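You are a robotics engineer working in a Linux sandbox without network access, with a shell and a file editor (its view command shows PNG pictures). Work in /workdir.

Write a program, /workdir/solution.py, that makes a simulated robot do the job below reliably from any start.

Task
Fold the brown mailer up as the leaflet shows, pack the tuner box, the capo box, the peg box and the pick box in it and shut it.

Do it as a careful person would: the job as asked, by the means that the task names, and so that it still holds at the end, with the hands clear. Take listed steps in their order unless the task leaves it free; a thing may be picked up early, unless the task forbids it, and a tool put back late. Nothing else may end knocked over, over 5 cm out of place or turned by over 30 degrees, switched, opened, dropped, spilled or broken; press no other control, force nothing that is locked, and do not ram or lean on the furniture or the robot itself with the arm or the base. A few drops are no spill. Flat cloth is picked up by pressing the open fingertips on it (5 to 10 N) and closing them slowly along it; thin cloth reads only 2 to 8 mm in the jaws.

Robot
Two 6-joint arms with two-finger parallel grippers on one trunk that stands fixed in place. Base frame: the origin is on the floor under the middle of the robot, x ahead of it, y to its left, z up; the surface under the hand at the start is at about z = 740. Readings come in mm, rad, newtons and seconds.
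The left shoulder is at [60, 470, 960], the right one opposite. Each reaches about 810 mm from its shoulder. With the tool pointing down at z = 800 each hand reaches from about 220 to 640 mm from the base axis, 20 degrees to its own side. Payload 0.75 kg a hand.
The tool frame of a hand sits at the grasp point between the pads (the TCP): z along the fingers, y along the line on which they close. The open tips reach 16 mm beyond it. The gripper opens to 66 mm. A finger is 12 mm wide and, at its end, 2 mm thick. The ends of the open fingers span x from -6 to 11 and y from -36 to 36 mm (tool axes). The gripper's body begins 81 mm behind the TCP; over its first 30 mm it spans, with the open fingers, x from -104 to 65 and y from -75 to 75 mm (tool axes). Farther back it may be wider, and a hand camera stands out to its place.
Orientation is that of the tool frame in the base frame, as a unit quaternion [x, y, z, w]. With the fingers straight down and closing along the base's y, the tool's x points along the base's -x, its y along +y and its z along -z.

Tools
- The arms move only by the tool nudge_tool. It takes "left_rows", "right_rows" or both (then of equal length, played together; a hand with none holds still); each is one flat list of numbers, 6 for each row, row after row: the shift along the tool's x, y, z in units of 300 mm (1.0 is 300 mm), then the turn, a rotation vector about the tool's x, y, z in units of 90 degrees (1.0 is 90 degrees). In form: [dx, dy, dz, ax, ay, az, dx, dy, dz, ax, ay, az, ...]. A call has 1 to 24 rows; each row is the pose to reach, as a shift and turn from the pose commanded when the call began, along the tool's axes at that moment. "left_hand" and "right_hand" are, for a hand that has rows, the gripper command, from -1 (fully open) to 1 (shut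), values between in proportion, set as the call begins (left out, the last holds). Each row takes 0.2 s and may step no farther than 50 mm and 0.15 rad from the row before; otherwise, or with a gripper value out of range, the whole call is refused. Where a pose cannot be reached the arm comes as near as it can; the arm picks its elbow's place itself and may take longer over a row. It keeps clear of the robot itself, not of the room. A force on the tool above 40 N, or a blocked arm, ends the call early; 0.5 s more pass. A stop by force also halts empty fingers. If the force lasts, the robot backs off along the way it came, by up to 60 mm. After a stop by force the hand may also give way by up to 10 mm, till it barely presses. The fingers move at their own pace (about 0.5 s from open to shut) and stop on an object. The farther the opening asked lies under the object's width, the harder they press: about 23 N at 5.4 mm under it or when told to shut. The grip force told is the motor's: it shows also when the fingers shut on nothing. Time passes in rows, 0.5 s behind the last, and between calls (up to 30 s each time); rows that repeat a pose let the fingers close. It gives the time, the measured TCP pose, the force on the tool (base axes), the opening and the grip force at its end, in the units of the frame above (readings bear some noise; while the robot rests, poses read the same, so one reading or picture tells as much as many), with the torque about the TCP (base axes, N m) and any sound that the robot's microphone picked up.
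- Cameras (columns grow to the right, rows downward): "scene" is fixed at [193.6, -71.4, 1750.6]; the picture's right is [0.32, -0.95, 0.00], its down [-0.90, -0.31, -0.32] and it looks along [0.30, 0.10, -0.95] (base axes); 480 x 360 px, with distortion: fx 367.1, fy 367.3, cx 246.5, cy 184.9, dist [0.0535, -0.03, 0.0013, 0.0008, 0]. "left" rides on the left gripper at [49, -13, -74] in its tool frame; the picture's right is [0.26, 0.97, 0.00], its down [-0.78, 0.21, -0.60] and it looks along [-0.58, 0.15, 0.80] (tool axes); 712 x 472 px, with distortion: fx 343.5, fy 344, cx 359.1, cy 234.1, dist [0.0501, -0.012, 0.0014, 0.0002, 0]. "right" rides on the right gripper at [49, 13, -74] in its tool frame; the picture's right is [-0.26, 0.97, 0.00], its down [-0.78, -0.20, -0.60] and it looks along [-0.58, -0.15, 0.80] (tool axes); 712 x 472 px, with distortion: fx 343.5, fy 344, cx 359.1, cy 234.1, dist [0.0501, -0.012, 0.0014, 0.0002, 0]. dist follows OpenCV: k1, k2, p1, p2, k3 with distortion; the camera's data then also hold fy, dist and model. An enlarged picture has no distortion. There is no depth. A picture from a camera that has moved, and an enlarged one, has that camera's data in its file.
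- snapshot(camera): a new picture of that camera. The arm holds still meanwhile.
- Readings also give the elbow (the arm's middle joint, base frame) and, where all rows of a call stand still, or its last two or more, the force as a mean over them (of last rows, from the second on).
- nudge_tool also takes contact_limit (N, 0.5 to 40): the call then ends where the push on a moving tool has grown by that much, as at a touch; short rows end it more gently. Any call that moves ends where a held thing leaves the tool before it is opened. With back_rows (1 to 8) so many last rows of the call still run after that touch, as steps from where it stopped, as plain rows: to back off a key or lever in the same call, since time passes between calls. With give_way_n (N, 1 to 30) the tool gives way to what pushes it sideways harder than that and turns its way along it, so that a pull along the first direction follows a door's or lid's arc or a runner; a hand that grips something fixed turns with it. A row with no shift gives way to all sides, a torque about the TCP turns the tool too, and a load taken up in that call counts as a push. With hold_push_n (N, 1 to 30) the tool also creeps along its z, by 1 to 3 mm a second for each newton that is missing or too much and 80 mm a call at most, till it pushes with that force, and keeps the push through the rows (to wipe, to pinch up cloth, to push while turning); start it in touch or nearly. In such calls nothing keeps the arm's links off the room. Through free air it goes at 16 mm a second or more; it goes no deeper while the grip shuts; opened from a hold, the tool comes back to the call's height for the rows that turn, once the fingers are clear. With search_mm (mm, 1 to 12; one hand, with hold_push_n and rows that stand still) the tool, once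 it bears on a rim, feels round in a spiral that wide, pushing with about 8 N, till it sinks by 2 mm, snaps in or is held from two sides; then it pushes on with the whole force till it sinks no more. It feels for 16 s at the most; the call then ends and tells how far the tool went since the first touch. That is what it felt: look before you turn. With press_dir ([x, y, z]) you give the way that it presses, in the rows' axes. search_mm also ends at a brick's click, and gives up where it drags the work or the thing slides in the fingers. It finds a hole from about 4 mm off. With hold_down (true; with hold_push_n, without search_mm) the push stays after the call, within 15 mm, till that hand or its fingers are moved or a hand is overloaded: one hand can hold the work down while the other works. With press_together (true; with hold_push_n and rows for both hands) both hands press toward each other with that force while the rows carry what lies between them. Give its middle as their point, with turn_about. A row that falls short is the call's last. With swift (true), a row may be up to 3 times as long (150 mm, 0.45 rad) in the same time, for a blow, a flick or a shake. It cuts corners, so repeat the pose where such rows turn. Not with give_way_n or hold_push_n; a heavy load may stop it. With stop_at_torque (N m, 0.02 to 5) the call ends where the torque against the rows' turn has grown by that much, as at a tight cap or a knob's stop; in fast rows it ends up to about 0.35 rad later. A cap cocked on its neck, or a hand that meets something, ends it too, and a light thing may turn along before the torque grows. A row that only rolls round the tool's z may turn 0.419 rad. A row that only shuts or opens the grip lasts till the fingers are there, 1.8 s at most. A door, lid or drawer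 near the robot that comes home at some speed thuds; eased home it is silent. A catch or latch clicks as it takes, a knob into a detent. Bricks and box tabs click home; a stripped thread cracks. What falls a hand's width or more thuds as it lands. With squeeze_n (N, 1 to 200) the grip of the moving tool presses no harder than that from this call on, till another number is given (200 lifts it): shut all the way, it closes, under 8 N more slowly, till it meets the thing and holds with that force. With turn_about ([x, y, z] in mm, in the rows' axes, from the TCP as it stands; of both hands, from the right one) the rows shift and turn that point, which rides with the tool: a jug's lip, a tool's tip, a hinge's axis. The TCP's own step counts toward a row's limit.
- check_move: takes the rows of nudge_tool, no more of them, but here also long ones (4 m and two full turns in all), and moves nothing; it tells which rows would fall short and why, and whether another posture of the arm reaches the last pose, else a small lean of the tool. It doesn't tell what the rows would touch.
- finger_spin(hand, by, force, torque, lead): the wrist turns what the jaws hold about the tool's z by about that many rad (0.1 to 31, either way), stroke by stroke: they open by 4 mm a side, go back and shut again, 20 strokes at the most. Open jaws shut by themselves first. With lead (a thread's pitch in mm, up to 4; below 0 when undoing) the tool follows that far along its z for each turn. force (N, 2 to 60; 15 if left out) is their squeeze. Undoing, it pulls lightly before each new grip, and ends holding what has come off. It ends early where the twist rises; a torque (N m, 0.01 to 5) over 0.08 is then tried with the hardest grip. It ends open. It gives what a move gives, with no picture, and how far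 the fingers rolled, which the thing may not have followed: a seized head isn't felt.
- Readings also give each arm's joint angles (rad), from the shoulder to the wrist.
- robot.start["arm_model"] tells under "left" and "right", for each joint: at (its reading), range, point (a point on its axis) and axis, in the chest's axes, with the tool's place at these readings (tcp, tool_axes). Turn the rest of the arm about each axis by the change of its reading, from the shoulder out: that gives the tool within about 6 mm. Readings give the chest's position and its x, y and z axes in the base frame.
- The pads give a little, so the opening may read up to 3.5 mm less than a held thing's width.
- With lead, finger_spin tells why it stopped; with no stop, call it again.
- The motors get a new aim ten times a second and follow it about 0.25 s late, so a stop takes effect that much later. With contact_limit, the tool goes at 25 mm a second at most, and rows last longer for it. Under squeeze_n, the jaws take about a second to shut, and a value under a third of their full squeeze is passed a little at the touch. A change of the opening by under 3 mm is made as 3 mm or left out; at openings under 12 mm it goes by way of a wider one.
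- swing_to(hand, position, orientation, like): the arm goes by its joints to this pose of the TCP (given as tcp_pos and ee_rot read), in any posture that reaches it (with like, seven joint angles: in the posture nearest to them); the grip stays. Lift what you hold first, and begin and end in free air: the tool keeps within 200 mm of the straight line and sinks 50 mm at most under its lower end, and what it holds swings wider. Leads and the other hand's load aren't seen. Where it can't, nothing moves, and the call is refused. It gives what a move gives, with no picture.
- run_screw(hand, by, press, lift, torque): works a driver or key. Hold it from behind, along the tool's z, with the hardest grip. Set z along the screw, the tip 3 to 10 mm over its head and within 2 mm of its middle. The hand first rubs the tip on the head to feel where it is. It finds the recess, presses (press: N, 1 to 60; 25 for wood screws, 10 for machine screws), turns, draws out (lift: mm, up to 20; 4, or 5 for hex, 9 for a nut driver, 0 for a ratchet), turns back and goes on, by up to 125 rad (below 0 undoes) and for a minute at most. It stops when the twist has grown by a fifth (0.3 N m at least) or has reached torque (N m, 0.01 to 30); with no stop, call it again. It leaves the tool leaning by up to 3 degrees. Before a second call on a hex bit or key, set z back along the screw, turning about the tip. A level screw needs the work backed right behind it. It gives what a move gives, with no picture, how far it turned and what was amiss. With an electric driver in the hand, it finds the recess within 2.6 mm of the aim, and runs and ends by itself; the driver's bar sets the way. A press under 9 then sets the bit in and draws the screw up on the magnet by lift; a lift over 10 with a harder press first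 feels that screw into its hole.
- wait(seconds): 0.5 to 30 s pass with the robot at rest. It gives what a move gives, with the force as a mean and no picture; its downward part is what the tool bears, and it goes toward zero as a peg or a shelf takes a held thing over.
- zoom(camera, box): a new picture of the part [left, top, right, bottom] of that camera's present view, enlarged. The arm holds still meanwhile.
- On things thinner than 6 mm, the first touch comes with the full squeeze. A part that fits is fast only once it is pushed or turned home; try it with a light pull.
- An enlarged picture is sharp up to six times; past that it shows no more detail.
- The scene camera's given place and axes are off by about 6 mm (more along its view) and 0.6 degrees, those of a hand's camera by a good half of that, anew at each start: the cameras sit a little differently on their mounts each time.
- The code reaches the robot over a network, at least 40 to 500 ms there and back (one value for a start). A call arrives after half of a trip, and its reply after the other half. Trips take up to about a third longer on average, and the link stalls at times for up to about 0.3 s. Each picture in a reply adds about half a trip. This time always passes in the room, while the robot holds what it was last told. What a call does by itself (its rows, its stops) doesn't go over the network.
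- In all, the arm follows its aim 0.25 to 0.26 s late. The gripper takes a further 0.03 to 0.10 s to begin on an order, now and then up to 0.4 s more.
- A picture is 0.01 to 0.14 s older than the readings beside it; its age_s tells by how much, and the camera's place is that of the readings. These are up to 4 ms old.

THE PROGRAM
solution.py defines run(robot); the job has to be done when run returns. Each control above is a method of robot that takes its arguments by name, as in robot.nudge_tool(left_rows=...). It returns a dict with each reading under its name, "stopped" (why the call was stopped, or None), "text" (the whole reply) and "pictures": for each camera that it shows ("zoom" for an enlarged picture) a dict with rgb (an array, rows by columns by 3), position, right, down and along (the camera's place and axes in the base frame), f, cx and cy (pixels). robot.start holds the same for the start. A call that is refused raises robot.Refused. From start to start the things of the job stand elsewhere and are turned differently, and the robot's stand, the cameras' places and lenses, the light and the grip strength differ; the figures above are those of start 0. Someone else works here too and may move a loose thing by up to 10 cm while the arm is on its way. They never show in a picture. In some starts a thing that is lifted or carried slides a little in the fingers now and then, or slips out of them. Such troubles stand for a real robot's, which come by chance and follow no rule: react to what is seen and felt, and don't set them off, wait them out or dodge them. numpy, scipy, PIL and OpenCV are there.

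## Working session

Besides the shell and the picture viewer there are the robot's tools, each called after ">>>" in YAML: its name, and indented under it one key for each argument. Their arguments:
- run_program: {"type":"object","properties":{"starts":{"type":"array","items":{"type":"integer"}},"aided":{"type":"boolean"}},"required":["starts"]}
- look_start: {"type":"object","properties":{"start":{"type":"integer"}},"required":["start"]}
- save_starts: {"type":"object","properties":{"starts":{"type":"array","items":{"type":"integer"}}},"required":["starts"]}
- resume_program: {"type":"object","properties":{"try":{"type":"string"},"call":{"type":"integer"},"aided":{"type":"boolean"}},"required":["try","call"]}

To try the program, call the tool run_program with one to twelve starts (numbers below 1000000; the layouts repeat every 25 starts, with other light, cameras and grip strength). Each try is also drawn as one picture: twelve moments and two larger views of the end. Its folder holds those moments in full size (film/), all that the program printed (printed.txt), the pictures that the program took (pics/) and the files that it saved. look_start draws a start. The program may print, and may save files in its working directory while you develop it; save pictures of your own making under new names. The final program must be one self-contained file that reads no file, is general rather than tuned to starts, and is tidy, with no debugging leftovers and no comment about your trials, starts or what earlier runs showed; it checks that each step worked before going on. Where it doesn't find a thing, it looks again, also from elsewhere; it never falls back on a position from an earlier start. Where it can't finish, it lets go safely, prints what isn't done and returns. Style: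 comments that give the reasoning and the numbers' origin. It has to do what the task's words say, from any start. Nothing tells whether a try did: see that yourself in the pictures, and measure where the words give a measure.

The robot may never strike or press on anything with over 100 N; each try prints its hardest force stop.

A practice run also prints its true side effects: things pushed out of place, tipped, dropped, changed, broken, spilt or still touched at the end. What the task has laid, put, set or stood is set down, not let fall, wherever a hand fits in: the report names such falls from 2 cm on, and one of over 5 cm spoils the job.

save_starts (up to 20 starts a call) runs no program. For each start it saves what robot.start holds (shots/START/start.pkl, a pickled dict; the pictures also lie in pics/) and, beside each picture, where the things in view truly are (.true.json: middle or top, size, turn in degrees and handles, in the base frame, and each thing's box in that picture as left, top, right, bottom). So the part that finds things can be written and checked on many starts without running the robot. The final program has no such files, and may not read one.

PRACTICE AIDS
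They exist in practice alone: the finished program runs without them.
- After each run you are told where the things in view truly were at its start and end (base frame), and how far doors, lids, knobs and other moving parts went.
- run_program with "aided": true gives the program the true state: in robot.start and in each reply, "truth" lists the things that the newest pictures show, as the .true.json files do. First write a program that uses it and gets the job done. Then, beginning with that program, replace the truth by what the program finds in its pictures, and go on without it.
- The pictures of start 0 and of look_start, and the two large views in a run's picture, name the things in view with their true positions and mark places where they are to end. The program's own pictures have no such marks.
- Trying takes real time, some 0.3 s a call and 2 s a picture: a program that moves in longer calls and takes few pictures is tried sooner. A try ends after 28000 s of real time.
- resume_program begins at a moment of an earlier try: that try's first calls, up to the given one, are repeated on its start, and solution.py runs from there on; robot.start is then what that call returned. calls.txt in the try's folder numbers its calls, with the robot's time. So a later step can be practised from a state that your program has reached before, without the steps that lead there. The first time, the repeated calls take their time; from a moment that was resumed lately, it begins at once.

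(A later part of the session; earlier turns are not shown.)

```bash
cd /workdir; cat w/src/h_boxes.py w/src/i_lid.py
```

```text
from g_sides import *
# --------------------------------------------------------------------------
# The four boxes. Each has its size and a colour of its own: a direction
# (degrees) in the plane of log(red / green) and log(green / blue), how far
# that may stray, and the least distance from grey. The mailer's brown lies
# at 50 to 68 degrees.
# --------------------------------------------------------------------------
BOXES = {'tuner box': ((34, 58, 20), -138, 22, 0.3), 'pick box': ((34, 52, 18), 83, 12, 0.45),
         'peg box': ((34, 58, 20), 146, 22, 0.22), 'capo box': ((34, 52, 18), 7, 16, 0.4)}
FAN = np.array([[cos(a), sin(a)] for a in range(0, 360, 15)])
CUBE = np.array([[u, v, z] for u in (-0.5, 0.5) for v in (-0.5, 0.5) for z in (-0.5, 0.5)])


class Box(namedtuple('Box', 'middle yaw size')):
    """A box at rest; its longer level edge runs along its own v."""

    def axes(self):
        return rot_z(np.radians(self.yaw))

    def corners(self):
        return self.middle + (CUBE * self.size) @ self.axes().T


def find_box(sight, name, floor=TABLE, tolerance=0.8):
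    """Fit a box's outline to the patch of its colour. Returns None if no patch fits.

    A tolerance of 3 also accepts a box that is half hidden, and only places it roughly."""
    (short, long, thin), hue, stray, least = BOXES[name]
    camera = sight.camera
    a, b = np.moveaxis(-np.diff(np.log(sight.colour + 0.025), axis=2), 2, 0)
    mask = (np.abs(wrap(np.arctan2(b, a) - np.radians(hue))) < np.radians(stray)) & (np.hypot(a, b) > least)
    mask = cv2.medianBlur((mask & (sight.colour.max(2) > 0.15)).astype(np.uint8), 3)
    # The print cuts the patch into pieces; join them.
    _, labels, stats, _ = cv2.connectedComponentsWithStats(cv2.dilate(mask, np.ones((7, 7), np.uint8)))
    best, found = tolerance, None
    for label in 1 + np.argsort(-stats[1:, cv2.CC_STAT_AREA])[:3]:
        pixels = np.argwhere((labels == label) & (mask > 0))[:, ::-1]
        extent = (pixels @ FAN.T).max(0) + 0.3
        ray = view_axes(camera) @ [*(pixels.mean(0) - [camera['cx'], camera['cy']]), camera['f']]
        mm = (floor + thin / 2 - camera['position'][2]) / ray[2]            # the size of a pixel there
        guess = camera['position'] + mm * ray
        if mm < 0 or len(pixels) * mm ** 2 < 300 or not (150 < guess[0] < 850 and abs(guess[1]) < 600):
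            continue
        for size, doubt in (((short, long, thin), 1), ((thin, long, short), 1.6), ((thin, short, long), 1.6)):
            def box(x):
                return Box(np.array([x[0], x[1], floor + size[2] / 2]), x[2], np.array(size, float))

            def misses(x):
                return mm * ((project(camera, box(x).corners()) @ FAN.T).max(0) + x[3] - extent)

            start = min(([*guess[:2], yaw, 0] for yaw in range(-90, 90, 15)), key=lambda x: np.abs(misses(x)).sum())
            fit = least_squares(misses, start, loss='soft_l1', bounds=([-np.inf] * 3 + [-1.5], [np.inf] * 3 + [1.5]))
            miss = np.abs(fit.fun).mean() * doubt / (1.2 + 0.3 * mm)
            if miss < best:
                best, found = miss, box(fit.x)
    find_box.miss = best
    return found


def holding(box, R, up=0, push=NO_PUSH):
    """The fingertips 10 mm below the top of a box, or `up` higher; R is given in the box's axes."""
    axes = box.axes() @ R
    return Pose(box.middle + (box.size[2] / 2 - 10 + up) * UP - axes @ TIP, axes, push)


def packing_axes(u):
    """The farther back a place in the mailer lies, the more the hand has to lean away from the standing lid."""
    return leaning(0, np.interp(u, (-15, 26), (7, 29)), -V)


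class Packer(Sides):

    def __init__(self, robot):
        super().__init__(robot)
        self.boxes, self.packed = {}, []

    def is_clear(self, pose):
        """Does the open hand keep off the robot's deck, the leaflet and the erected mailer?"""
        points = pose.p + HAND_POINTS @ pose.R.T
        u, v, z = self.mailer.local(points).T
        mailer = (np.abs(u) < 62) & (np.abs(v) < 100) & (z < 66) | (np.abs(u - 60) < 14) & (np.abs(v) < 135) & (z < 220)
        deck = (points[:, 0] < DECK_X + 15) & (points[:, 2] < DECK_Z + 15)
        # The leaflet leans back from just behind the farthest things.
        leaflet = points[:, 0] > max(620, pose.p[0] + 40) + 0.4 * (points[:, 2] - TABLE)
        return not (deck | leaflet | mailer & (self.mailer['back'] > 45)).any()

    def search_box(self, name):
        """Roughly where a box is: by the scene camera, else by the hands' cameras from several places."""
        box = find_box(self.overview(), name, tolerance=3)
        for place in (None, (230, 300, 1030), (420, 260, 1030), (300, 60, 1040), (260, 520, 1030)):
            for side in HAND:
                if box is None and place:
                    self.swing({side: [(np.array(place) * [1.0, side, 1], DOWN)]})
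                    box = find_box(self.hand_view(side), name, tolerance=3) or find_box(self.overview(), name, tolerance=3)
                    self.park(side)
                elif box is None:
                    box = find_box(self.hand_view(side), name, tolerance=3)
        if box is None:
            raise Trouble('the %s was not found' % name)
        return box

    def choose_grip(self, side, box, grips, route):
        """The first of the grips (a turn of the box's axes, the tool's axes in them) that allows the whole route."""
        for turn, R in grips:
            turned = box._replace(yaw=box.yaw + turn)
            grasp = holding(turned, R)
            way = [withdrawn(grasp, 80), withdrawn(grasp, 30), grasp, *route(turned, R)]
            q = self.arm[side].joints_for(grasp)
            if q is not None and q[2] > 0.45 and self.is_clear(grasp) and self.arm[side].posture_for(way) is not None:
                return (turn, R), way
        return None, None

    def take_box(self, side, name, box, grips, route):
        """Look at the box from close by, then grip it. Returns the poses of its route, or None if that failed."""
        arm = self.arm[side]
        for looks in range(5):
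            grip, way = self.choose_grip(side, box, grips, route)
            if way is None:
                return None
            grips, across = [grip] + grips, box.size @ np.abs(grip[1][:, 1])
            if looks and steps_between(arm.aim(), way[0], 15, 0.25) == 1 and arm.can_follow(arm.wanted, [arm.aim()] + way):
                break
            self.swing({side: way}, jaws={side: OPEN})
            seen = find_box(self.hand_view(side), name, tolerance=3)
            if seen is None:
                return None
            box = seen._replace(yaw=box.yaw + (seen.yaw - box.yaw + 90) % 180 - 90)
            self.note(side, 'sees %s %s %.0f miss %.2f' % (name, box.middle, box.yaw, find_box.miss))
        else:
            return None
        self.move({side: way[1:3]}, step=12)
        self.note(side, 'down')
        if arm.pose()[0][2] < way[2].p[2] + 5:             # no fingertip has landed on it
            self.grip({side: SHUT}, squeeze_n=200)
            self.note(side, 'gripped')
            if abs(arm.width + 1 - across) < 4:
                return way[3:]
        self.let_go(side, OPEN)
        return None

    def let_go(self, side, width):
        self.grip({side: width})
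        now = self.arm[side].aim()
        self.move({side: [moved(now, 0), withdrawn(now, 80)]}, step=16)

    def carry_box(self, side, route):
        """Take the gripped box along its route and set it down. Returns whether it stayed in the fingers."""
        width = self.arm[side].width
        for part, step in ((route[:-2], 22), (route[-2:], 10)):
            self.move({side: part}, step=step, turn=0.11)
            self.note(side, 'carried')
            if self.arm[side].width < width - 6:
                self.let_go(side, OPEN)
                return False
        self.let_go(side, min(width + (5 if width > 45 else 12), OPEN))
        return True

    def set_aside(self, name, box):
        """Move a box to its side of the table, out of the panels' way and within easy reach."""
        side = LEFT if box.middle[1] > 0 else RIGHT
        spots = [np.array([x, y * side, box.middle[2]]) for y in (405, 490) for x in (400, 500)]
        spot = next(p for p in spots if all(np.linalg.norm(p - b.middle) > 78 for n, b in self.boxes.items() if n != name))

        def route(start, R):
            end = start._replace(middle=spot, yaw=180 * np.round(start.yaw / 180))
            return [holding(start, R, 30), holding(end, R, 30), holding(end, R, 8), holding(end, R, 0, -1.5 * UP)]

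        # Across the box is the safer grip; leaning back adds reach.
        grips = [(turn, rot_z(np.radians(way)) @ leaning(0, back, jaws))
                 for back in (0, 18, 30, 37, 42) for way in (90, 0) for jaws in (V, -V) for turn in (0, 180)]
        way = self.take_box(side, name, box, grips, route)
        done = way is not None and self.carry_box(side, way)
        self.park(side)
        if done:
            self.boxes[name] = box._replace(middle=spot, yaw=0)
        return done

    def clear_table(self):
        """The panels and the hands that fold them need the table up to 345 mm each side."""
        self.boxes = {name: self.search_box(name) for name in BOXES}
        for name in sorted(BOXES, key=lambda n: self.boxes[n].middle[0]):
            for attempt in range(5):
                if attempt:
                    self.boxes[name] = self.search_box(name)
                x, y, _ = self.boxes[name].middle
                if abs(y) > 345 and x < 540 or self.set_aside(name, self.boxes[name]):
                    break
            else:
                raise Trouble('the %s could not be moved out of the way' % name)

    def put_in(self, side, name, box, u, v):
        """Set a box down in the mailer, its long edges along v. Returns whether that worked."""
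        R = packing_axes(u)
        # Only if a box has slipped and fallen into this place does the next one go on top of it.
        under = [self.mailer.local(self.boxes[n].corners()) for n in self.packed]
        floor = max([CARD] + [c[:, 2].max() for c in under if (c[:, :2].min(0) < [u + 15, v + 26]).all() and (c[:, :2].max(0) > [u - 15, v - 26]).all()])

        def route(start, R):
            def over(u, v, z, push=NO_PUSH):
                middle = self.mailer.point([u, v, z + start.size[2] / 2])
                return holding(start._replace(middle=middle, yaw=self.mailer['yaw']), R, 0, push)

            return [holding(start, R, 78), over(-30, 150 * side, 78), over(u - 5, v, 75), over(u, v, floor + 25), over(u, v, floor, -1.5 * UP)]

        way = self.take_box(side, name, box, [(0, R), (180, R)], route)
        if way is None or not self.carry_box(side, way):
            return False
        told = box._replace(middle=self.mailer.point([u, v, floor + box.size[2] / 2]), yaw=self.mailer['yaw'])
        self.boxes[name] = find_box(self.hand_view(side), name, TABLE + floor) or told
        self.note(side, 'put %s at %s miss %.2f' % (name, self.mailer.local(self.boxes[name].middle), find_box.miss))
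        return True

    def push_box(self, side, name, goal):
        """Push a packed box along v with the shut fingertips, which fit in closer to a wall than open ones."""
        box = self.boxes[name]
        u, v, z = self.mailer.local(box.middle)
        R, way = packing_axes(u), np.sign(goal - v)

        def behind(v, gap, push=0):
            return self.at(side, (u, side * (v - way * (box.size[1] / 2 + 6.5 + gap)), z + 1), R, push=push * side * way * V)

        self.move({side: [withdrawn(behind(v, 8), 40), behind(v, 8)]}, step=14, jaws={side: SHUT})
        self.move({side: [behind(goal, 0, 0.3)]}, step=6)
        self.note(side, 'pushed')
        self.move({side: [behind(goal, 6), withdrawn(behind(goal, 6), 85)]}, step=16)
        self.boxes[name] = box._replace(middle=self.mailer.point([u, goal, z]))

    def leave(self, side):
        """Park a hand; from over the mailer it first goes out past the front of the standing lid."""
        p, R, _ = self.arm[side].aim()
        if np.abs(self.mailer.local(p)[:2]).max() < 150:
            self.move({side: [(self.mailer.point([-35, 150 * side, 125]), R)]}, step=25)
        self.park(side)

    def is_inside(self, box):
        return (np.abs(self.mailer.local(box.middle)[:2]) < [WALL_U - 8, OUTER_V - 15]).all()

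    def pack(self):
        """Two rows of two. Open fingers only fit near the middle, so a row's first box is then pushed outward."""
        for u, v, goal in ((26, 17, 41), (26, -22, None), (-15, -17, -41), (-15, 22, None)):
            name = max((n for n in BOXES if n not in self.packed), key=lambda n: (self.boxes[n].middle[1] * v > 0, self.boxes[n].middle[0]))
            for attempt in range(6):
                box = self.boxes[name] = self.search_box(name) if attempt else self.boxes[name]
                if self.is_inside(box):
                    break
                side = LEFT if box.middle[1] > 0 else RIGHT
                if attempt in (2, 4) or box.middle[0] > 600:
                    self.set_aside(name, box)
                    continue
                done = self.put_in(side, name, box, u, v)
                if done and goal:
                    self.push_box(side, name, goal)
                self.leave(side)
                if done:
                    break
            else:
                raise Trouble('the %s could not be packed' % name)
            self.packed.append(name)
from h_boxes import *
# --------------------------------------------------------------------------
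# The lid. Nothing latches it: it is held by its flap and wings pressing on
# the walls. So they are creased no farther than needed, and stay springy.
# --------------------------------------------------------------------------


class Closer(Packer):

    def shift_tray(self, goal):
        """Slide the erected mailer by its side walls."""
        R, start = leaning(4, 9, -V), self.mailer
        v = OUTER_V - 4

        def poses(*steps):
            return {s: [mailer.tcp(s, (ALONG, v, z), R, TIP) for mailer, z in steps] for s in HAND}

        self.mailer = start.but(**goal)
        self.swing(poses((start, 125), (start, 38), (self.mailer, 38)), jaws=dict.fromkeys(HAND, 40))
        self.move(poses((start, 38)), step=14)
        self.grip(dict.fromkeys(HAND, SHUT), squeeze_n=200)
        self.note(LEFT, 'walls'); self.note(RIGHT, 'walls')
        self.move(poses((self.mailer, 38)), step=6)
        self.grip(dict.fromkeys(HAND, 30))
        self.move(poses((self.mailer, 110)), step=16)

    def crease_flap(self):
        """Take the flap between the jaws and turn it about its crease, which puts no force on the lid."""
        R = frame(-U * cos(52) - V * sin(52), -UP)

        def pose(flap, short=0, push=NO_PUSH):
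            return self.mailer.but(flap=flap).riding(LEFT, 'flap', (FLAP_U + 12, 50), R, TIP + [0, 0, short], push)

        turn = [pose(a, 0, -4 * UP) for a in np.linspace(0, 100, 9)]
        self.swing({LEFT: [pose(0, 85), *turn]}, jaws={LEFT: 36})
        self.move({LEFT: [pose(0)]}, step=14)
        self.grip({LEFT: SHUT}, squeeze_n=200)
        self.note(LEFT, 'gripped')
        if not 1 < self.arm[LEFT].width < 6:
            raise Trouble('the fingers missed the flap')
        self.mailer['flap'] = 100
        self.move({LEFT: turn}, step=8)
        self.note(LEFT, 'turned')
        self.mailer['flap'] = 48
        self.move({LEFT: [pose(a) for a in (82, 65, 48)]}, turn=0.1)
        self.grip({LEFT: 22})
        self.move({LEFT: [pose(48, 70)]}, step=16)

    def on_wing(self, side, wing, lid, down=0, short=0, toe=8):
        """The jaws astride a wing from above, toed in to keep the two hands apart."""
        toe *= wing / 92
        R = frame(-(U * cos(30) + V * sin(30)) * cos(toe) + UP * sin(toe), -UP)
        state = self.mailer.but(wingL=wing, wingR=wing, lid=lid)
        return state.riding(side, 'wing', (LID_U + 73, WING_V + 34), R, TIP + [0, 0, short], -down * UP)

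    def tuck_wings(self):
        """Grip both wings, fold them, and lower the lid by them till they are between the side walls."""
        def both(*steps):
            return {side: [self.on_wing(side, *step) for step in steps] for side in HAND}

        rest, lid = min(self.mailer['wingL'], self.mailer['wingR']), self.mailer['lid']
        fold = [(wing, lid, 2) for wing in np.linspace(rest, 93, 7)]
        lower = [(93, a, down) for a, down in zip(np.linspace(lid, 52, 5), (3.5, 2.5, 1.7, 1.3, 1.3))]
        self.swing(both((rest, lid, 0, 85), *fold, *lower), jaws=dict.fromkeys(HAND, 30))
        self.move(both((rest, lid)), step=14)
        self.grip(dict.fromkeys(HAND, SHUT), squeeze_n=200)
        self.note(LEFT, 'gripped'); self.note(RIGHT, 'gripped')
        if not all(1 < arm.width < 6 for arm in self.arm.values()):
            raise Trouble('the fingers missed a wing')
        for steps in (fold, lower):
            self.mailer.update(wingL=92, wingR=92, lid=steps[-1][1])
            self.move(both(*steps), step=6, turn=0.06)
            self.note(LEFT, 'wings'); self.note(RIGHT, 'wings')
        self.robot.wait(seconds=15)
        # Let go at once, the lid would snap back so far that the wings jump out.
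        self.mailer.update(wingL=88, wingR=88, lid=40)
        self.move(both((88, 40, 0, 0, 5)), step=4)
        self.note(LEFT, 'eased'); self.note(RIGHT, 'eased')
        self.grip(dict.fromkeys(HAND, 11))
        self.note(LEFT, 'opened')
        self.move({side: [way[0], moved(way[0], self.mailer.axes() @ [0, 70 * side, 20])]
                   for side, way in both((88, 40, 0, 48, 5)).items()}, step=12)
        self.note(LEFT, 'off')

    def on_panel(self, panel, flat, **folds):
        """A point on the outside of a panel, and the way to push there, in the mailer's axes."""
        folds = dict(self.mailer, x=0, y=0, yaw=0, **folds)
        at = spot(panel, np.array([*flat, -CARD / 2]), **folds)
        return at, spot(panel, np.array([*flat, 1 - CARD / 2]), **folds) - at

    def tuck_flap(self):
        """The right fingertips, planted behind the mailer, keep it from sliding. Of the left
        ones, one folds the flap in and the other presses the lid down behind it."""
        width, v = 38, -54
        front, rear = (finger(width + 2, which) - [6.5, 0, 0] for which in (1, -1))

        def axes(tilt):
            return frame((U * sin(tilt) - UP * cos(tilt)) * cos(24) - V * sin(24), -U * cos(tilt) - UP * sin(tilt))

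        def straddle(lid, flap, tilt, back=0, down=0, up=0):
            at, _ = self.on_panel('flap', (FLAP_U + 34, v), lid=lid, flap=flap)
            return self.at(LEFT, at + up * UP, axes(tilt), front, back * U - down * UP)

        def pressing(lid, tilt, bear, up=0):
            at, inward = self.on_panel('lid', (LID_U + 68, v), lid=lid)
            return self.at(LEFT, at + up * UP, axes(tilt), finger(47, -1) - [6.5, 0, 0], bear * inward)

        R = leaning(44, -24, -V)
        plant = [self.at(RIGHT, (WALL_U + 9 + back, 64 + out, z), R, push=-f * UP)
                 for back, out, z, f in ((14, 45, 55, 0), (6, 6, 12, 0), (1, 0, 3, 0), (0, 0, 3, 11))]
        lid, flap = self.mailer['lid'], self.mailer['flap']
        fold = [straddle(lid, flap, 28), straddle(44, 62, 28, 0.8, 1.3), straddle(46, 80, 28, 2, 1.8),
                straddle(48, 100, 20, 2.5, 2), straddle(48, 117, 12, 2.2, 2.5)]
        # Friction makes the two tips a firm grip on the corner, so the hand has to turn with the lid.
        entry = [straddle(a, 117, a - 36, 0.5, 3) for a in (55, 62, 69)]
        self.swing({RIGHT: plant, LEFT: [straddle(lid, flap, 28, up=60), *fold, *entry]}, jaws={RIGHT: SHUT, LEFT: width})
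        self.move({RIGHT: plant[1:], LEFT: [straddle(lid, flap, 28, up=12)]})
        self.note(RIGHT, 'planted')
        for steps, state in ((fold, (48, 117)), (entry, (69, 117))):
            self.mailer.update(lid=state[0], flap=state[1])
            self.move({LEFT: steps}, step=5)
            self.note(LEFT, 'flap', front); self.note(RIGHT, 'stop')
        self.mailer.update(lid=72, flap=100)
        self.move({LEFT: [pressing(70, 22, 4), pressing(72, 4, 4)]}, step=4, jaws={LEFT: 45})
        self.note(LEFT, 'in', rear)
        self.mailer.update(lid=90, flap=89)
        self.move({LEFT: [pressing(a, 0, 6) for a in (78, 86)]}, step=4)
        self.note(LEFT, 'down', rear)
        self.move({LEFT: [pressing(86, 0, 0, up) for up in (0, 10, 60)], RIGHT: [moved(plant[-1], 0), plant[1], plant[0]]}, step=8)
        self.note(LEFT, 'off')

    def press_lid(self):
        """Press the lid home near its front edge. Returns how high it then stands there."""
        R, (at, _) = leaning(25, 0, -V), self.on_panel('lid', (FLAP_U - 16, 0), lid=90)
        way = [self.at(LEFT, at + z * UP, R, push=-f * UP) for z, f in ((70, 0), (14, 0), (4, 3), (0, 10))]
        self.swing({LEFT: way}, jaws={LEFT: SHUT})
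        self.move({LEFT: way[1:]}, step=8)
        self.note(LEFT, 'pressed')
        self.robot.wait(seconds=8)
        proud = self.tip_at(LEFT)[2] - at[2]
        self.mailer.update(lid=90, flap=90)
        self.move({LEFT: [moved(way[-1], 0), way[1], way[0]]}, step=8)
        self.note(LEFT, 'off')
        return proud
```

```bash
cd /workdir; cat w/dv.py w/col.py w/t2.py w/lg.sh; cat solution.py
```

```text
"""development harness"""
import sys,os,pickle,time
sys.path.insert(0,'/workdir/w/src')
import glob,importlib
_last=sorted(os.path.basename(f)[:-3] for f in glob.glob('/workdir/w/src/?_*.py'))[-1]
globals().update({k:v for k,v in vars(importlib.import_module(_last)).items() if not k.startswith('__')})
np.set_printoptions(precision=1,suppress=True,linewidth=200)
SH={'front wall':'front','back wall':'back','lid':'lid','tuck flap':'flap','lid flap':'flap'}
for s,t in (('left','L'),('right','R')):
    SH.update({s+' outer wall':'outer'+t,s+' wall top':'top'+t,s+' inner wall':'inner'+t,s+' front ear':'frontear'+t,s+' back ear':'backear'+t,s+' lid wing':'wing'+t})
def angles(T): return {SH.get(t['name'][13:],t['name'][13:]):t['now'] for t in T or [] if 'now' in t}
def true_pose(T):
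    m=[t for t in T or [] if t['name']=='brown mailer']
    if not m: return None
    m=m[0]; yaw=(m['yaw']+180)%180-90
    return dict(x=m['centre'][0],y=m['centre'][1],yaw=yaw,z=m['centre'][2],tilt=m['tilt'])
ONLY=[]
def short(k): return k.replace('backear','bE').replace('frontear','fE').replace('inner','in').replace('outer','out')
def tell(T):
    p=true_pose(T)
    return ' '.join(f'{short(k)}={v:.0f}' for k,v in sorted(angles(T).items()) if abs(v)>0.9 and (not set(ONLY)-{'cmd'} or k in ONLY))+(f" @{p['x']:.0f},{p['y']:.0f},{p['yaw']:.0f}"+(f" z{p['z']:.0f} tilt{p['tilt']}" if p['tilt'] or p['z']>742 else '') if p else '')
class Spy:
    """wraps the robot: counts calls, keeps the last truth"""
    def __init__(s,r,n=0): s.r=r; s.start=r.start; s.Refused=r.Refused; s.n=n; s.truth=r.start.get('truth'); s.t=r.start.get('t',0); s.known={}; s.log=[]
    def __getattr__(s,k):
        if k.startswith('__'): raise AttributeError(k)
        f=getattr(s.r,k)
        def call(**kw):
            r=f(**kw); s.n+=1; s.t=r.get('t',s.t)
            if r.get('truth'): s.truth=r['truth']; s.known.update(angles(s.truth))
            if r.get('stopped'): print('  !! call',s.n,'STOP',r['stopped'])
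            odd=[l for l in r["text"].split("\n") if not l.startswith(("stops so far","stopped in",'t:','left_','right_','chest','scene','zoom','left:','right:','left joints','right joints'))]
            if odd and k not in('snapshot','zoom'): print('  !! call',s.n,' | '.join(odd)[:200])
            return r
        return call
def show(g,side,m,tag='',tip=(2.5,0,16.)):
    a=g.arm[side]; p,R=a.pose(); P,S,_=a.aim(); tip=np.array(tip)*[1,side,1]; A=m.axes()
    print(f"{g.robot.n:3d} {tag} {a.name[0]} tip",m.local(p+R@tip),'lag',A.T@(P+S@tip-p-R@tip),'F',np.round(A.T@a.force),'w',a.width,'sq',getattr(a,'squeeze',0),tell(g.robot.truth))
def full(g,tag=''): g.overview(); print(f'{g.robot.n:3d} {tag} TRUE',tell(g.robot.truth))
def mark(g,name,**extra):
    """remember the program state so that a later try can resume here"""
    r=g.robot; g.robot=None
    pickle.dump((g,r.n,r.known,extra),open(f'mark_{name}.pkl','wb')); g.robot=r; print(f'== mark {name} call {r.n}')
def resumed(robot,run,name):
    g,n,known,extra=pickle.load(open(f'/workdir/runs/{run}/mark_{name}.pkl','rb')); g.robot=Spy(robot,n); g.robot.known=known
    for a in g.arm.values(): a.__dict__.setdefault('push',NO_PUSH)
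    return g,extra
def drawn(sight,m,scale=1,wire=False):
    im=cv2.resize(sight.camera['rgb'],None,fx=scale,fy=scale,interpolation=cv2.INTER_CUBIC)[:,:,::-1].copy()
    b=Border(m,sight.camera); px,f,v=b.match(sight,3); good=f&(np.linalg.norm(px-b.pixels,axis=1)<1.5)
    for p,g_,v_ in zip(b.pixels,good,v):
        if abs(p).max()<5000: cv2.circle(im,tuple(int(x) for x in ((p+.5)*scale-.5)*8),8,(0,255,0) if g_ else (0,0,255) if v_ else (255,128,0),-1,cv2.LINE_AA,3)
    return im
def sheet(ims,cols,name='/workdir/w/a.png'):
    H=max(i.shape[0] for i in ims);W=max(i.shape[1] for i in ims); o=[]
    for i in ims: z=np.zeros((H,W,3),np.uint8); z[:i.shape[0],:i.shape[1]]=i; o.append(z)
    while len(o)%cols: o.append(np.zeros((H,W,3),np.uint8))
    cv2.imwrite(name,np.vstack([np.hstack(o[r:r+cols]) for r in range(0,len(o),cols)]))
def arr(c): return dict(c,**{k:np.array(c[k],float) for k in('position','right','down','along')})
def st(m): return ' '.join(f'{k}={v:.1f}' if k in POSE else f'{k}={v:.0f}' for k,v in m.items() if k in POSE or abs(v)>1)
def seen(g,tag='',**spread):
    s=g.track(**spread); print(f'{g.robot.n:3d} {tag} SEEN',st(g.mailer),'agree %d %.2f'%agreement([s],g.mailer),'| TRUE',tell(g.robot.truth)); return s
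def keep(g,name,s=None,m=None):
    s=s or g.mailer_view(); pickle.dump((s.camera,m or g.mailer,g.robot.truth),open(f'pic_{name}.pkl','wb')); return s
def verbose(): Folder.note=lambda g,side,tag='',tip=TIP: show(g,side,g.mailer,tag,tip)
verbose()

SHOTS=[]
def tipshot(g,side,tip=TIP,half=60,cam=None,tag=''):
    a=g.arm[side]; p,R=a.pose(); c=g.arm[cam or side]
    camera=c.camera(g.robot.r.start['pictures'].get(c.name) or g.hand_view(c.side).camera)
    x,y=project(camera,p+R@(tip*[1,side,1]))
    im=g.robot.zoom(camera=c.name,box=[int(x-half),int(y-half*.66),int(x+half),int(y+half*.66)])['pictures']['zoom']['rgb']
    im=cv2.resize((255*(im/255.)**.7).astype(np.uint8)[:,:,::-1],(480,318),interpolation=cv2.INTER_AREA)
    cv2.putText(im,f'{g.robot.n} {tag}',(3,14),0,0.5,(0,0,255),1); SHOTS.append(im); sheet(SHOTS,3)

def watch(g,side,eye,target,roll=0):
    """put a hand's camera at eye (mailer axes), looking at target"""
    a=g.arm[side]; E=g.mailer.point(eye); T=g.mailer.point(target); al=unit(T-E); r=unit(np.cross(al,UP)); view=np.column_stack([r,np.cross(al,r),al])@rot_z(roll)
    R=view@a.mount[1].T; return Pose(E-R@a.mount[0],R)
def peek(g,side,at,half=60,tag=''):
    c=g.arm[side]; S=g.robot.r.start['pictures']
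    if c.name not in S: S[c.name]=g.hand_view(side).camera
    x,y=project(c.camera(S[c.name]),g.mailer.point(at))
    im=g.robot.zoom(camera=c.name,box=[int(x-half),int(y-half*.66),int(x+half),int(y+half*.66)])['pictures']['zoom']['rgb']
    im=cv2.resize((255*(im/255.)**.7).astype(np.uint8)[:,:,::-1],(480,318),interpolation=cv2.INTER_AREA)
    cv2.putText(im,f'{g.robot.n} {tag}',(3,14),0,0.5,(0,0,255),1); SHOTS.append(im); sheet(SHOTS,3)
TOP=[c for c in list(globals().values()) if isinstance(c,type) and issubclass(c,Folder)][-1]
_resumed=resumed
def resumed(robot,run,name):
    g,e=_resumed(robot,run,name); g.__class__=TOP; g.__dict__.setdefault('heard',[]); g.__dict__.setdefault('parking',dict(PARKED)); return g,e

LOG=[]
def logging():
    send=Arms.send; take=Arms.take
    def t(self,reply): self._reply=reply; return take(self,reply)
    def f(self,paths,**o):
        r=send(self,paths,**o); R=self.__dict__.pop('_reply')
        if not r[1]:
            for s in paths:
                a=self.arm[s]; LOG.append((s,a.command,a.q,a.wanted,a.push,a.force,1000*np.array(R[a.name+'_ft_torque'])))
            pickle.dump(LOG,open('log.pkl','wb'))
        return r
    Arms.send=f; Arms.take=t
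_mark=mark
def mark(g,name,**e): g.__dict__.pop('_reply',None); _mark(g,name,**e)
def rejoin(robot,run,name,n,**state):
    """program state of a mark, arms as they now are"""
    g,_=resumed(robot,run,name); g.robot.n=n; g.mailer.update(state)
    for a in g.arm.values(): a.read(robot.start); a.wanted=a.q; a.push=NO_PUSH; a.command=a.q+lead(a.side,a.q)
    for a in g.arm.values(): g.synchronise(a)
    return g
def boxes(g):
    g.overview(); p=true_pose(g.robot.truth); m=Mailer(p) if p else g.mailer
    print('   boxes',' | '.join(f"{t['name'][:3]} {np.array(t['centre'])} uvz{m.local(np.array(t['centre']))} yaw{(t['yaw']+180)%180-90:.0f} tilt{t['tilt']}" for t in g.robot.truth or [] if t['name'].endswith(' box')),tell(g.robot.truth))

_track=Folder.track
def _t(g,**k):
    s=_track(g,**k); print(f'{g.robot.n:3d} TRACK',st(g.mailer),'agree %d %.2f'%agreement([s],g.mailer),'| TRUE',tell(g.robot.truth))
    pickle.dump((s.camera,g.mailer,g.robot.truth),open(f'pic_{g.robot.n:03d}.pkl','wb')); return s
Folder.track=_t
def drive(robot,run=None,after=None,until=None):
    """run the job's steps, from the mark left by step `after` of an earlier try"""
    import traceback
    g=resumed(robot,run,after)[0] if run else TOP(Spy(robot)); log=[]
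    try:
        for name in STEPS[STEPS.index(after)+1 if after else 0:]:
            t=g.robot.t; getattr(g,name)(); mark(g,name); log.append(f'{name}@{g.robot.n}')
            print('##',name,'%.0fs'%(g.robot.t-t),tell(g.robot.truth))
            if name==until: break
    except Exception as e:
        traceback.print_exc(file=sys.stdout); log.append(f'FAILED {name}: {e}')
    print('\n'*3+' '*1500); print(' '.join(log)); print(' '.join(f'{short(k)}={v:.0f}' for k,v in sorted(g.robot.known.items())))
    return g
"""dev only: clearances between hands, card, table and deck"""
from dv import *
from scipy.spatial import ConvexHull
import itertools
def box(x,y,z): return np.array(list(itertools.product(x,y,z)),float)
def hand_parts(w,side=1):
    P={}
    for s,n in ((1,'f+'),(-1,'f-')):
        pts=[]
        for back,yi,yo,x0,x1 in ((0,0,2.5,-4,9),(55,4.8,28,-22,27),(72,6.3,32,-28,32),(90,8,34,-28,32)):
            pts+=[(x,s*(w/2+y),16-back) for x in (x0,x1) for y in (yi,yo)]
        P[n]=np.array(pts)
    P['bar']=box((-24,24),(-77,77),(-106,-76))
    P['cam']=box((20,66),(-13*side-16,-13*side+16),(-100,-66))
    P['dummy']=np.vstack([box((-104,-55),(-24,24),(-150,-95)),box((-25,),(-24,24),(-160,-120))])
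    P['motor']=box((-32,32),(-38,38),(-225,-106))
    return P
def dense(v,step=5):
    h=ConvexHull(v); out=[]
    for a,b,c in v[h.simplices]:
        n=int(max(np.linalg.norm(a-b),np.linalg.norm(a-c),np.linalg.norm(b-c))/step)+1
        i,j=np.mgrid[:n+1,:n+1].reshape(2,-1); k=i+j<=n
        out.append(a+np.outer(i[k]/n,b-a)+np.outer(j[k]/n,c-a))
    return np.unique(np.round(np.vstack(out),1),axis=0)
_c={}
def parts(w,side):
    key=(round(w),side)
    if key not in _c: _c[key]={n:(v,np.unique(np.round(ConvexHull(v).equations,5),axis=0),dense(v,7)) for n,v in hand_parts(key[0],side).items()}
    return _c[key]
def panel_points():
    out={}
    for n,(_,_,_,o) in PANELS.items():
        o=np.array(o,np.float32); lo,hi=o.min(0),o.max(0)
        G=[p for p in np.mgrid[lo[0]:hi[0]:4.,lo[1]:hi[1]:4.].reshape(2,-1).T if cv2.pointPolygonTest(o,tuple(map(float,p)),False)>0]
        for a,b in zip(o,np.roll(o,-1,0)): G+=list(np.linspace(a,b,int(np.linalg.norm(a-b)/2)+2))
        G=np.array(G); out[n]=np.c_[G,np.zeros(len(G))]
    return out
PP=panel_points()
def sdf(eq,pts): return (pts@eq[:,:3].T+eq[:,3]).max(1)
def clear(m,poses,widths,g=None,limit=12,tipfree=0):
    """list of (gap, hand part, thing) under limit"""
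    out=[]; pl=m.placed() if m is not None else {}
    for side,pose in poses.items():
        p,R=pose[:2]; t=TAG[side]
        for n,(v,eq,d) in parts(widths[side],side).items():
            W=d@R.T+p; far=d[:,2]<16-tipfree
            for pn,(Rp,tp) in pl.items():
                loc=(PP[pn]@Rp.T+tp-p)@R
                if tipfree and n[0]=='f': loc=loc[loc[:,2]<16-tipfree]
                if len(loc): out.append((sdf(eq,loc).min()-1.5,t+n,pn))
            out.append((W[far,2].min()-TABLE,t+n,'table'))
            out.append((np.maximum(W[:,0]-176,W[:,2]-834).min(),t+n,'deck'))
            if side==LEFT and RIGHT in poses:
                p2,R2=poses[RIGHT][:2]
                for n2,(v2,eq2,d2) in parts(widths[RIGHT],RIGHT).items(): out.append((sdf(eq2,(W-p2)@R2).min(),t+n,'R'+n2))
        if g is not None:
            q=g.arm[side].joints_for(pose)
            if q is None: out.append((-99,t,'REACH'))
            elif abs(q[4])<0.3: out.append((0,t,'wrist-singular'))
            elif q[2]<0.45: out.append((0,t,'stretched'))
    return sorted(o for o in out if o[0]<limit)
def fmt(c,n=7): return ' '.join(f'{a}/{b}:{d:.0f}' for d,a,b in c[:n])
def faces(m,poses,widths):
    F=[]
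    for pn,(R,t) in m.placed().items():
        o=np.array(PANELS[pn][3]); F.append((np.c_[o,np.zeros(len(o))]@R.T+t,(90,140,190)))
    for side,pose in poses.items():
        p,R=pose[:2]
        for n,(v,eq,d) in parts(widths[side],side).items():
            W=v@R.T+p
            for s in ConvexHull(v).simplices: F.append((W[s],(200,120,90) if side==LEFT else (110,190,110)))
    F.append((np.array([[176,-300,834],[176,300,834],[120,300,834],[120,-300,834.]]),(120,120,120)))
    return F
def render(m,poses,widths,az=-60,el=30,scale=.9,size=(420,340),tag=''):
    d=-np.array([cos(el)*cos(az),cos(el)*sin(az),sin(el)]); r=unit(np.cross(d,UP)); dn=np.cross(d,r); c=m.point([20,0,70])
    W,H=size; im=np.full((H,W,3),235,np.uint8); zb=np.full((H,W),1e9); yy,xx=np.mgrid[:H,:W]
    for P,col in faces(m,poses,widths):
        q=np.c_[(P-c)@r*scale+W/2,(P-c)@dn*scale+H/2,(P-c)@d]
        n=np.sum(np.cross(q,np.roll(q,-1,0)),0)
        if abs(n[2])<1e-3: continue
        k=np.zeros((H,W),np.uint8); cv2.fillPoly(k,[np.round(q[:,:2]*8).astype(np.int32)],1,8,3)
        e=np.zeros((H,W),np.uint8)
        if len(P)>3: cv2.polylines(e,[np.round(q[:,:2]*8).astype(np.int32)],True,1,1,8,3)
        z=np.clip(q[0,2]-(n[0]*(xx-q[0,0])+n[1]*(yy-q[0,1]))/n[2],q[:,2].min(),q[:,2].max()); k=((k|e)>0)&(z<zb)
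        N=unit(np.sum(np.cross(P,np.roll(P,-1,0)),0)); sh=.55+.45*abs(N@unit([.3,.5,.8]))
        im[k]=np.array(col)*sh; im[k&(e>0)]=30; zb[k]=z[k]
    cv2.putText(im,tag,(3,14),0,.5,(0,0,255),1); return im
def wire(im,camera,pose,w,side,scale=1):
    p,R=pose[:2]
    for n,(v,eq,d) in parts(w,side).items():
        px=(project(camera,v@R.T+p)*scale).astype(np.int32); cv2.polylines(im,[cv2.convexHull(px)],True,(0,255,0),1)
    return im

class DryRobot:
    n=0; truth=None; known={}
def dry(g,limit=8,ignore=(),tipfree=14):
    """make g move without a robot, printing clearances"""
    g.robot=DryRobot(); g.ignore=set(ignore); g.frames=[]
    def play(self,paths,jaws=None,**o):
        for s,w in (jaws or {}).items(): self.arm[s].width=w or getattr(self,'shut_width',0)
        n=max(map(len,paths.values())); worst={}; q4=9
        for k in sorted(set(range(0,n,2))|{n-1}):
            for s,p in paths.items(): self.arm[s].q=self.arm[s].wanted=p[min(k,len(p)-1)][0]; self.arm[s].push=p[-1][1]
            for d,a,b in clear(self.mailer,{s:self.arm[s].pose() for s in HAND},{s:self.arm[s].width for s in HAND},None,limit,tipfree):
                if b not in self.ignore and d<worst.get((a,b),(99,))[0]: worst[a,b]=(d,k)
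        jump=max(np.abs(np.diff([q for q,_ in p],axis=0)).max() if len(p)>1 else 0 for p in paths.values())
        q4=min(abs(q[4]) for p in paths.values() for q,_ in p); q2=min(q[2] for p in paths.values() for q,_ in p)
        w=sorted((d,k,a,b) for (a,b),(d,k) in worst.items())
        import inspect; f=[f for f in inspect.stack() if f.function not in('play','move','swing','grip','tilt','park','tj')][0]
        print(f'{f.function}:{f.lineno} n={n}',' '.join(f'{a}/{b}:{d:.0f}@{k}' for d,k,a,b in w[:6]),('JUMP%.2f'%jump if jump>.25 else ''),('q4=%.2f'%q4 if q4<.3 else ''),('q2=%.2f'%q2 if q2<.55 else ''))
    Arms.play=play
    for a in g.arm.values(): a.in_step=True
    Folder.note=lambda g,side,tag='',tip=TIP: g.frames.append((tag,Mailer(g.mailer),{s:g.arm[s].pose() for s in HAND},{s:g.arm[s].width for s in HAND}))
    return g
def load(run,name):
    g=pickle.load(open(f'/workdir/runs/{run}/mark_{name}.pkl','rb'))[0]
    g.__class__=TOP; g.__dict__.setdefault('parking',dict(PARKED)); Folder.track=lambda g,**k:None; Folder.overview=lambda g:None; DryRobot.wait=lambda s,**k:None
    return g
def film(g,cols=3,pick=None,**k): sheet([render(m,p,w,tag=t,**k) for t,m,p,w in g.frames if not pick or t in pick],cols)
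from col import *
g=load('073_start3','place_for_sides'); g.mailer.update(front=85,back=84)
def pose(wall,angle,h,r,out,back,jaws,gap=3):
    ear=wall+'earL'; u=(WALL_U+h)*(1 if wall=='back' else -1)
    at=spot(ear,np.array([u,EAR_V+r,-CARD/2-gap]),**{wall:g.mailer[wall],ear:angle})
    return g.at(LEFT,at,leaning(out,back,jaws))
def test(wall,h,r,leans,jaws,**st):
    A,O,B=np.array(leans).T; q=None; print(wall,h,leans,st)
    for a in (-22,0,20,40,60,90,120,146):
        p=pose(wall,a,h,r,np.interp(a,A,O),np.interp(a,A,B),jaws,12 if a<0 else 3)
        q=g.arm[LEFT].joints_for(p,WRIST_DOWN if q is None else q)
        c=clear(g.mailer.but(**{wall+'earL':max(a,-10)},**st),{LEFT:p},{LEFT:0},None,13,14)
        c=[x for x in c if not(x[1][1]=='f' and x[2] in('table','floor','outerL'))]
        print('  ',a,fmt(c,5),'X' if q is None else 'q4=%.2f'%q[4] if abs(q[4])<.35 else '')
test('back',15,42,((0,50,-25),(45,52,0),(110,42,33),(150,36,38)),-V,frontearL=-15)
test('back',15,42,((0,45,-28),(45,48,-5),(110,45,33),(150,42,40)),U,frontearL=-15)
test('front',14,42,((0,42,20),(70,46,2),(150,45,-5)),U,backearL=86)
#!/bin/bash
# lg.sh run [grep pattern]
grep -v '^\.\.\.' /workdir/runs/$1/printed.txt | sed -E 's/(bE[LR]|fE[LR])=(8[6-9]|9[0-4]) //g; s/wing[LR]=-?[0-2] //g; s/(front|back)ear[LR]=89 //g; s/  +/ /g; s/\[ /[/g; s/\. / /g; s/\.\]/]/g' | grep -E "${2:-.}" | cut -c1-${3:-165}
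import sys
sys.path.insert(0,'/workdir/w')
from col import *
def run(robot):
    g,_=resumed(robot,'073_start1','place_for_sides'); side=RIGHT
    g.pin(-side); g.note(LEFT,'pin')
    ways = {wall: g.ear_way(side, wall) for wall in ('front', 'back')}
    g.swing({side: [pose for way in ways.values() for part in way for pose in part]}, jaws={side: SHUT})
    a,b,c=ways['front']; g.move({side:a},step=16,turn=.1); g.note(LEFT,'pin')
    for p in b:
        g.move({side:[p]},step=8); g.note(RIGHT,'sweep'); g.note(LEFT,'pin')
    g.overview()
```

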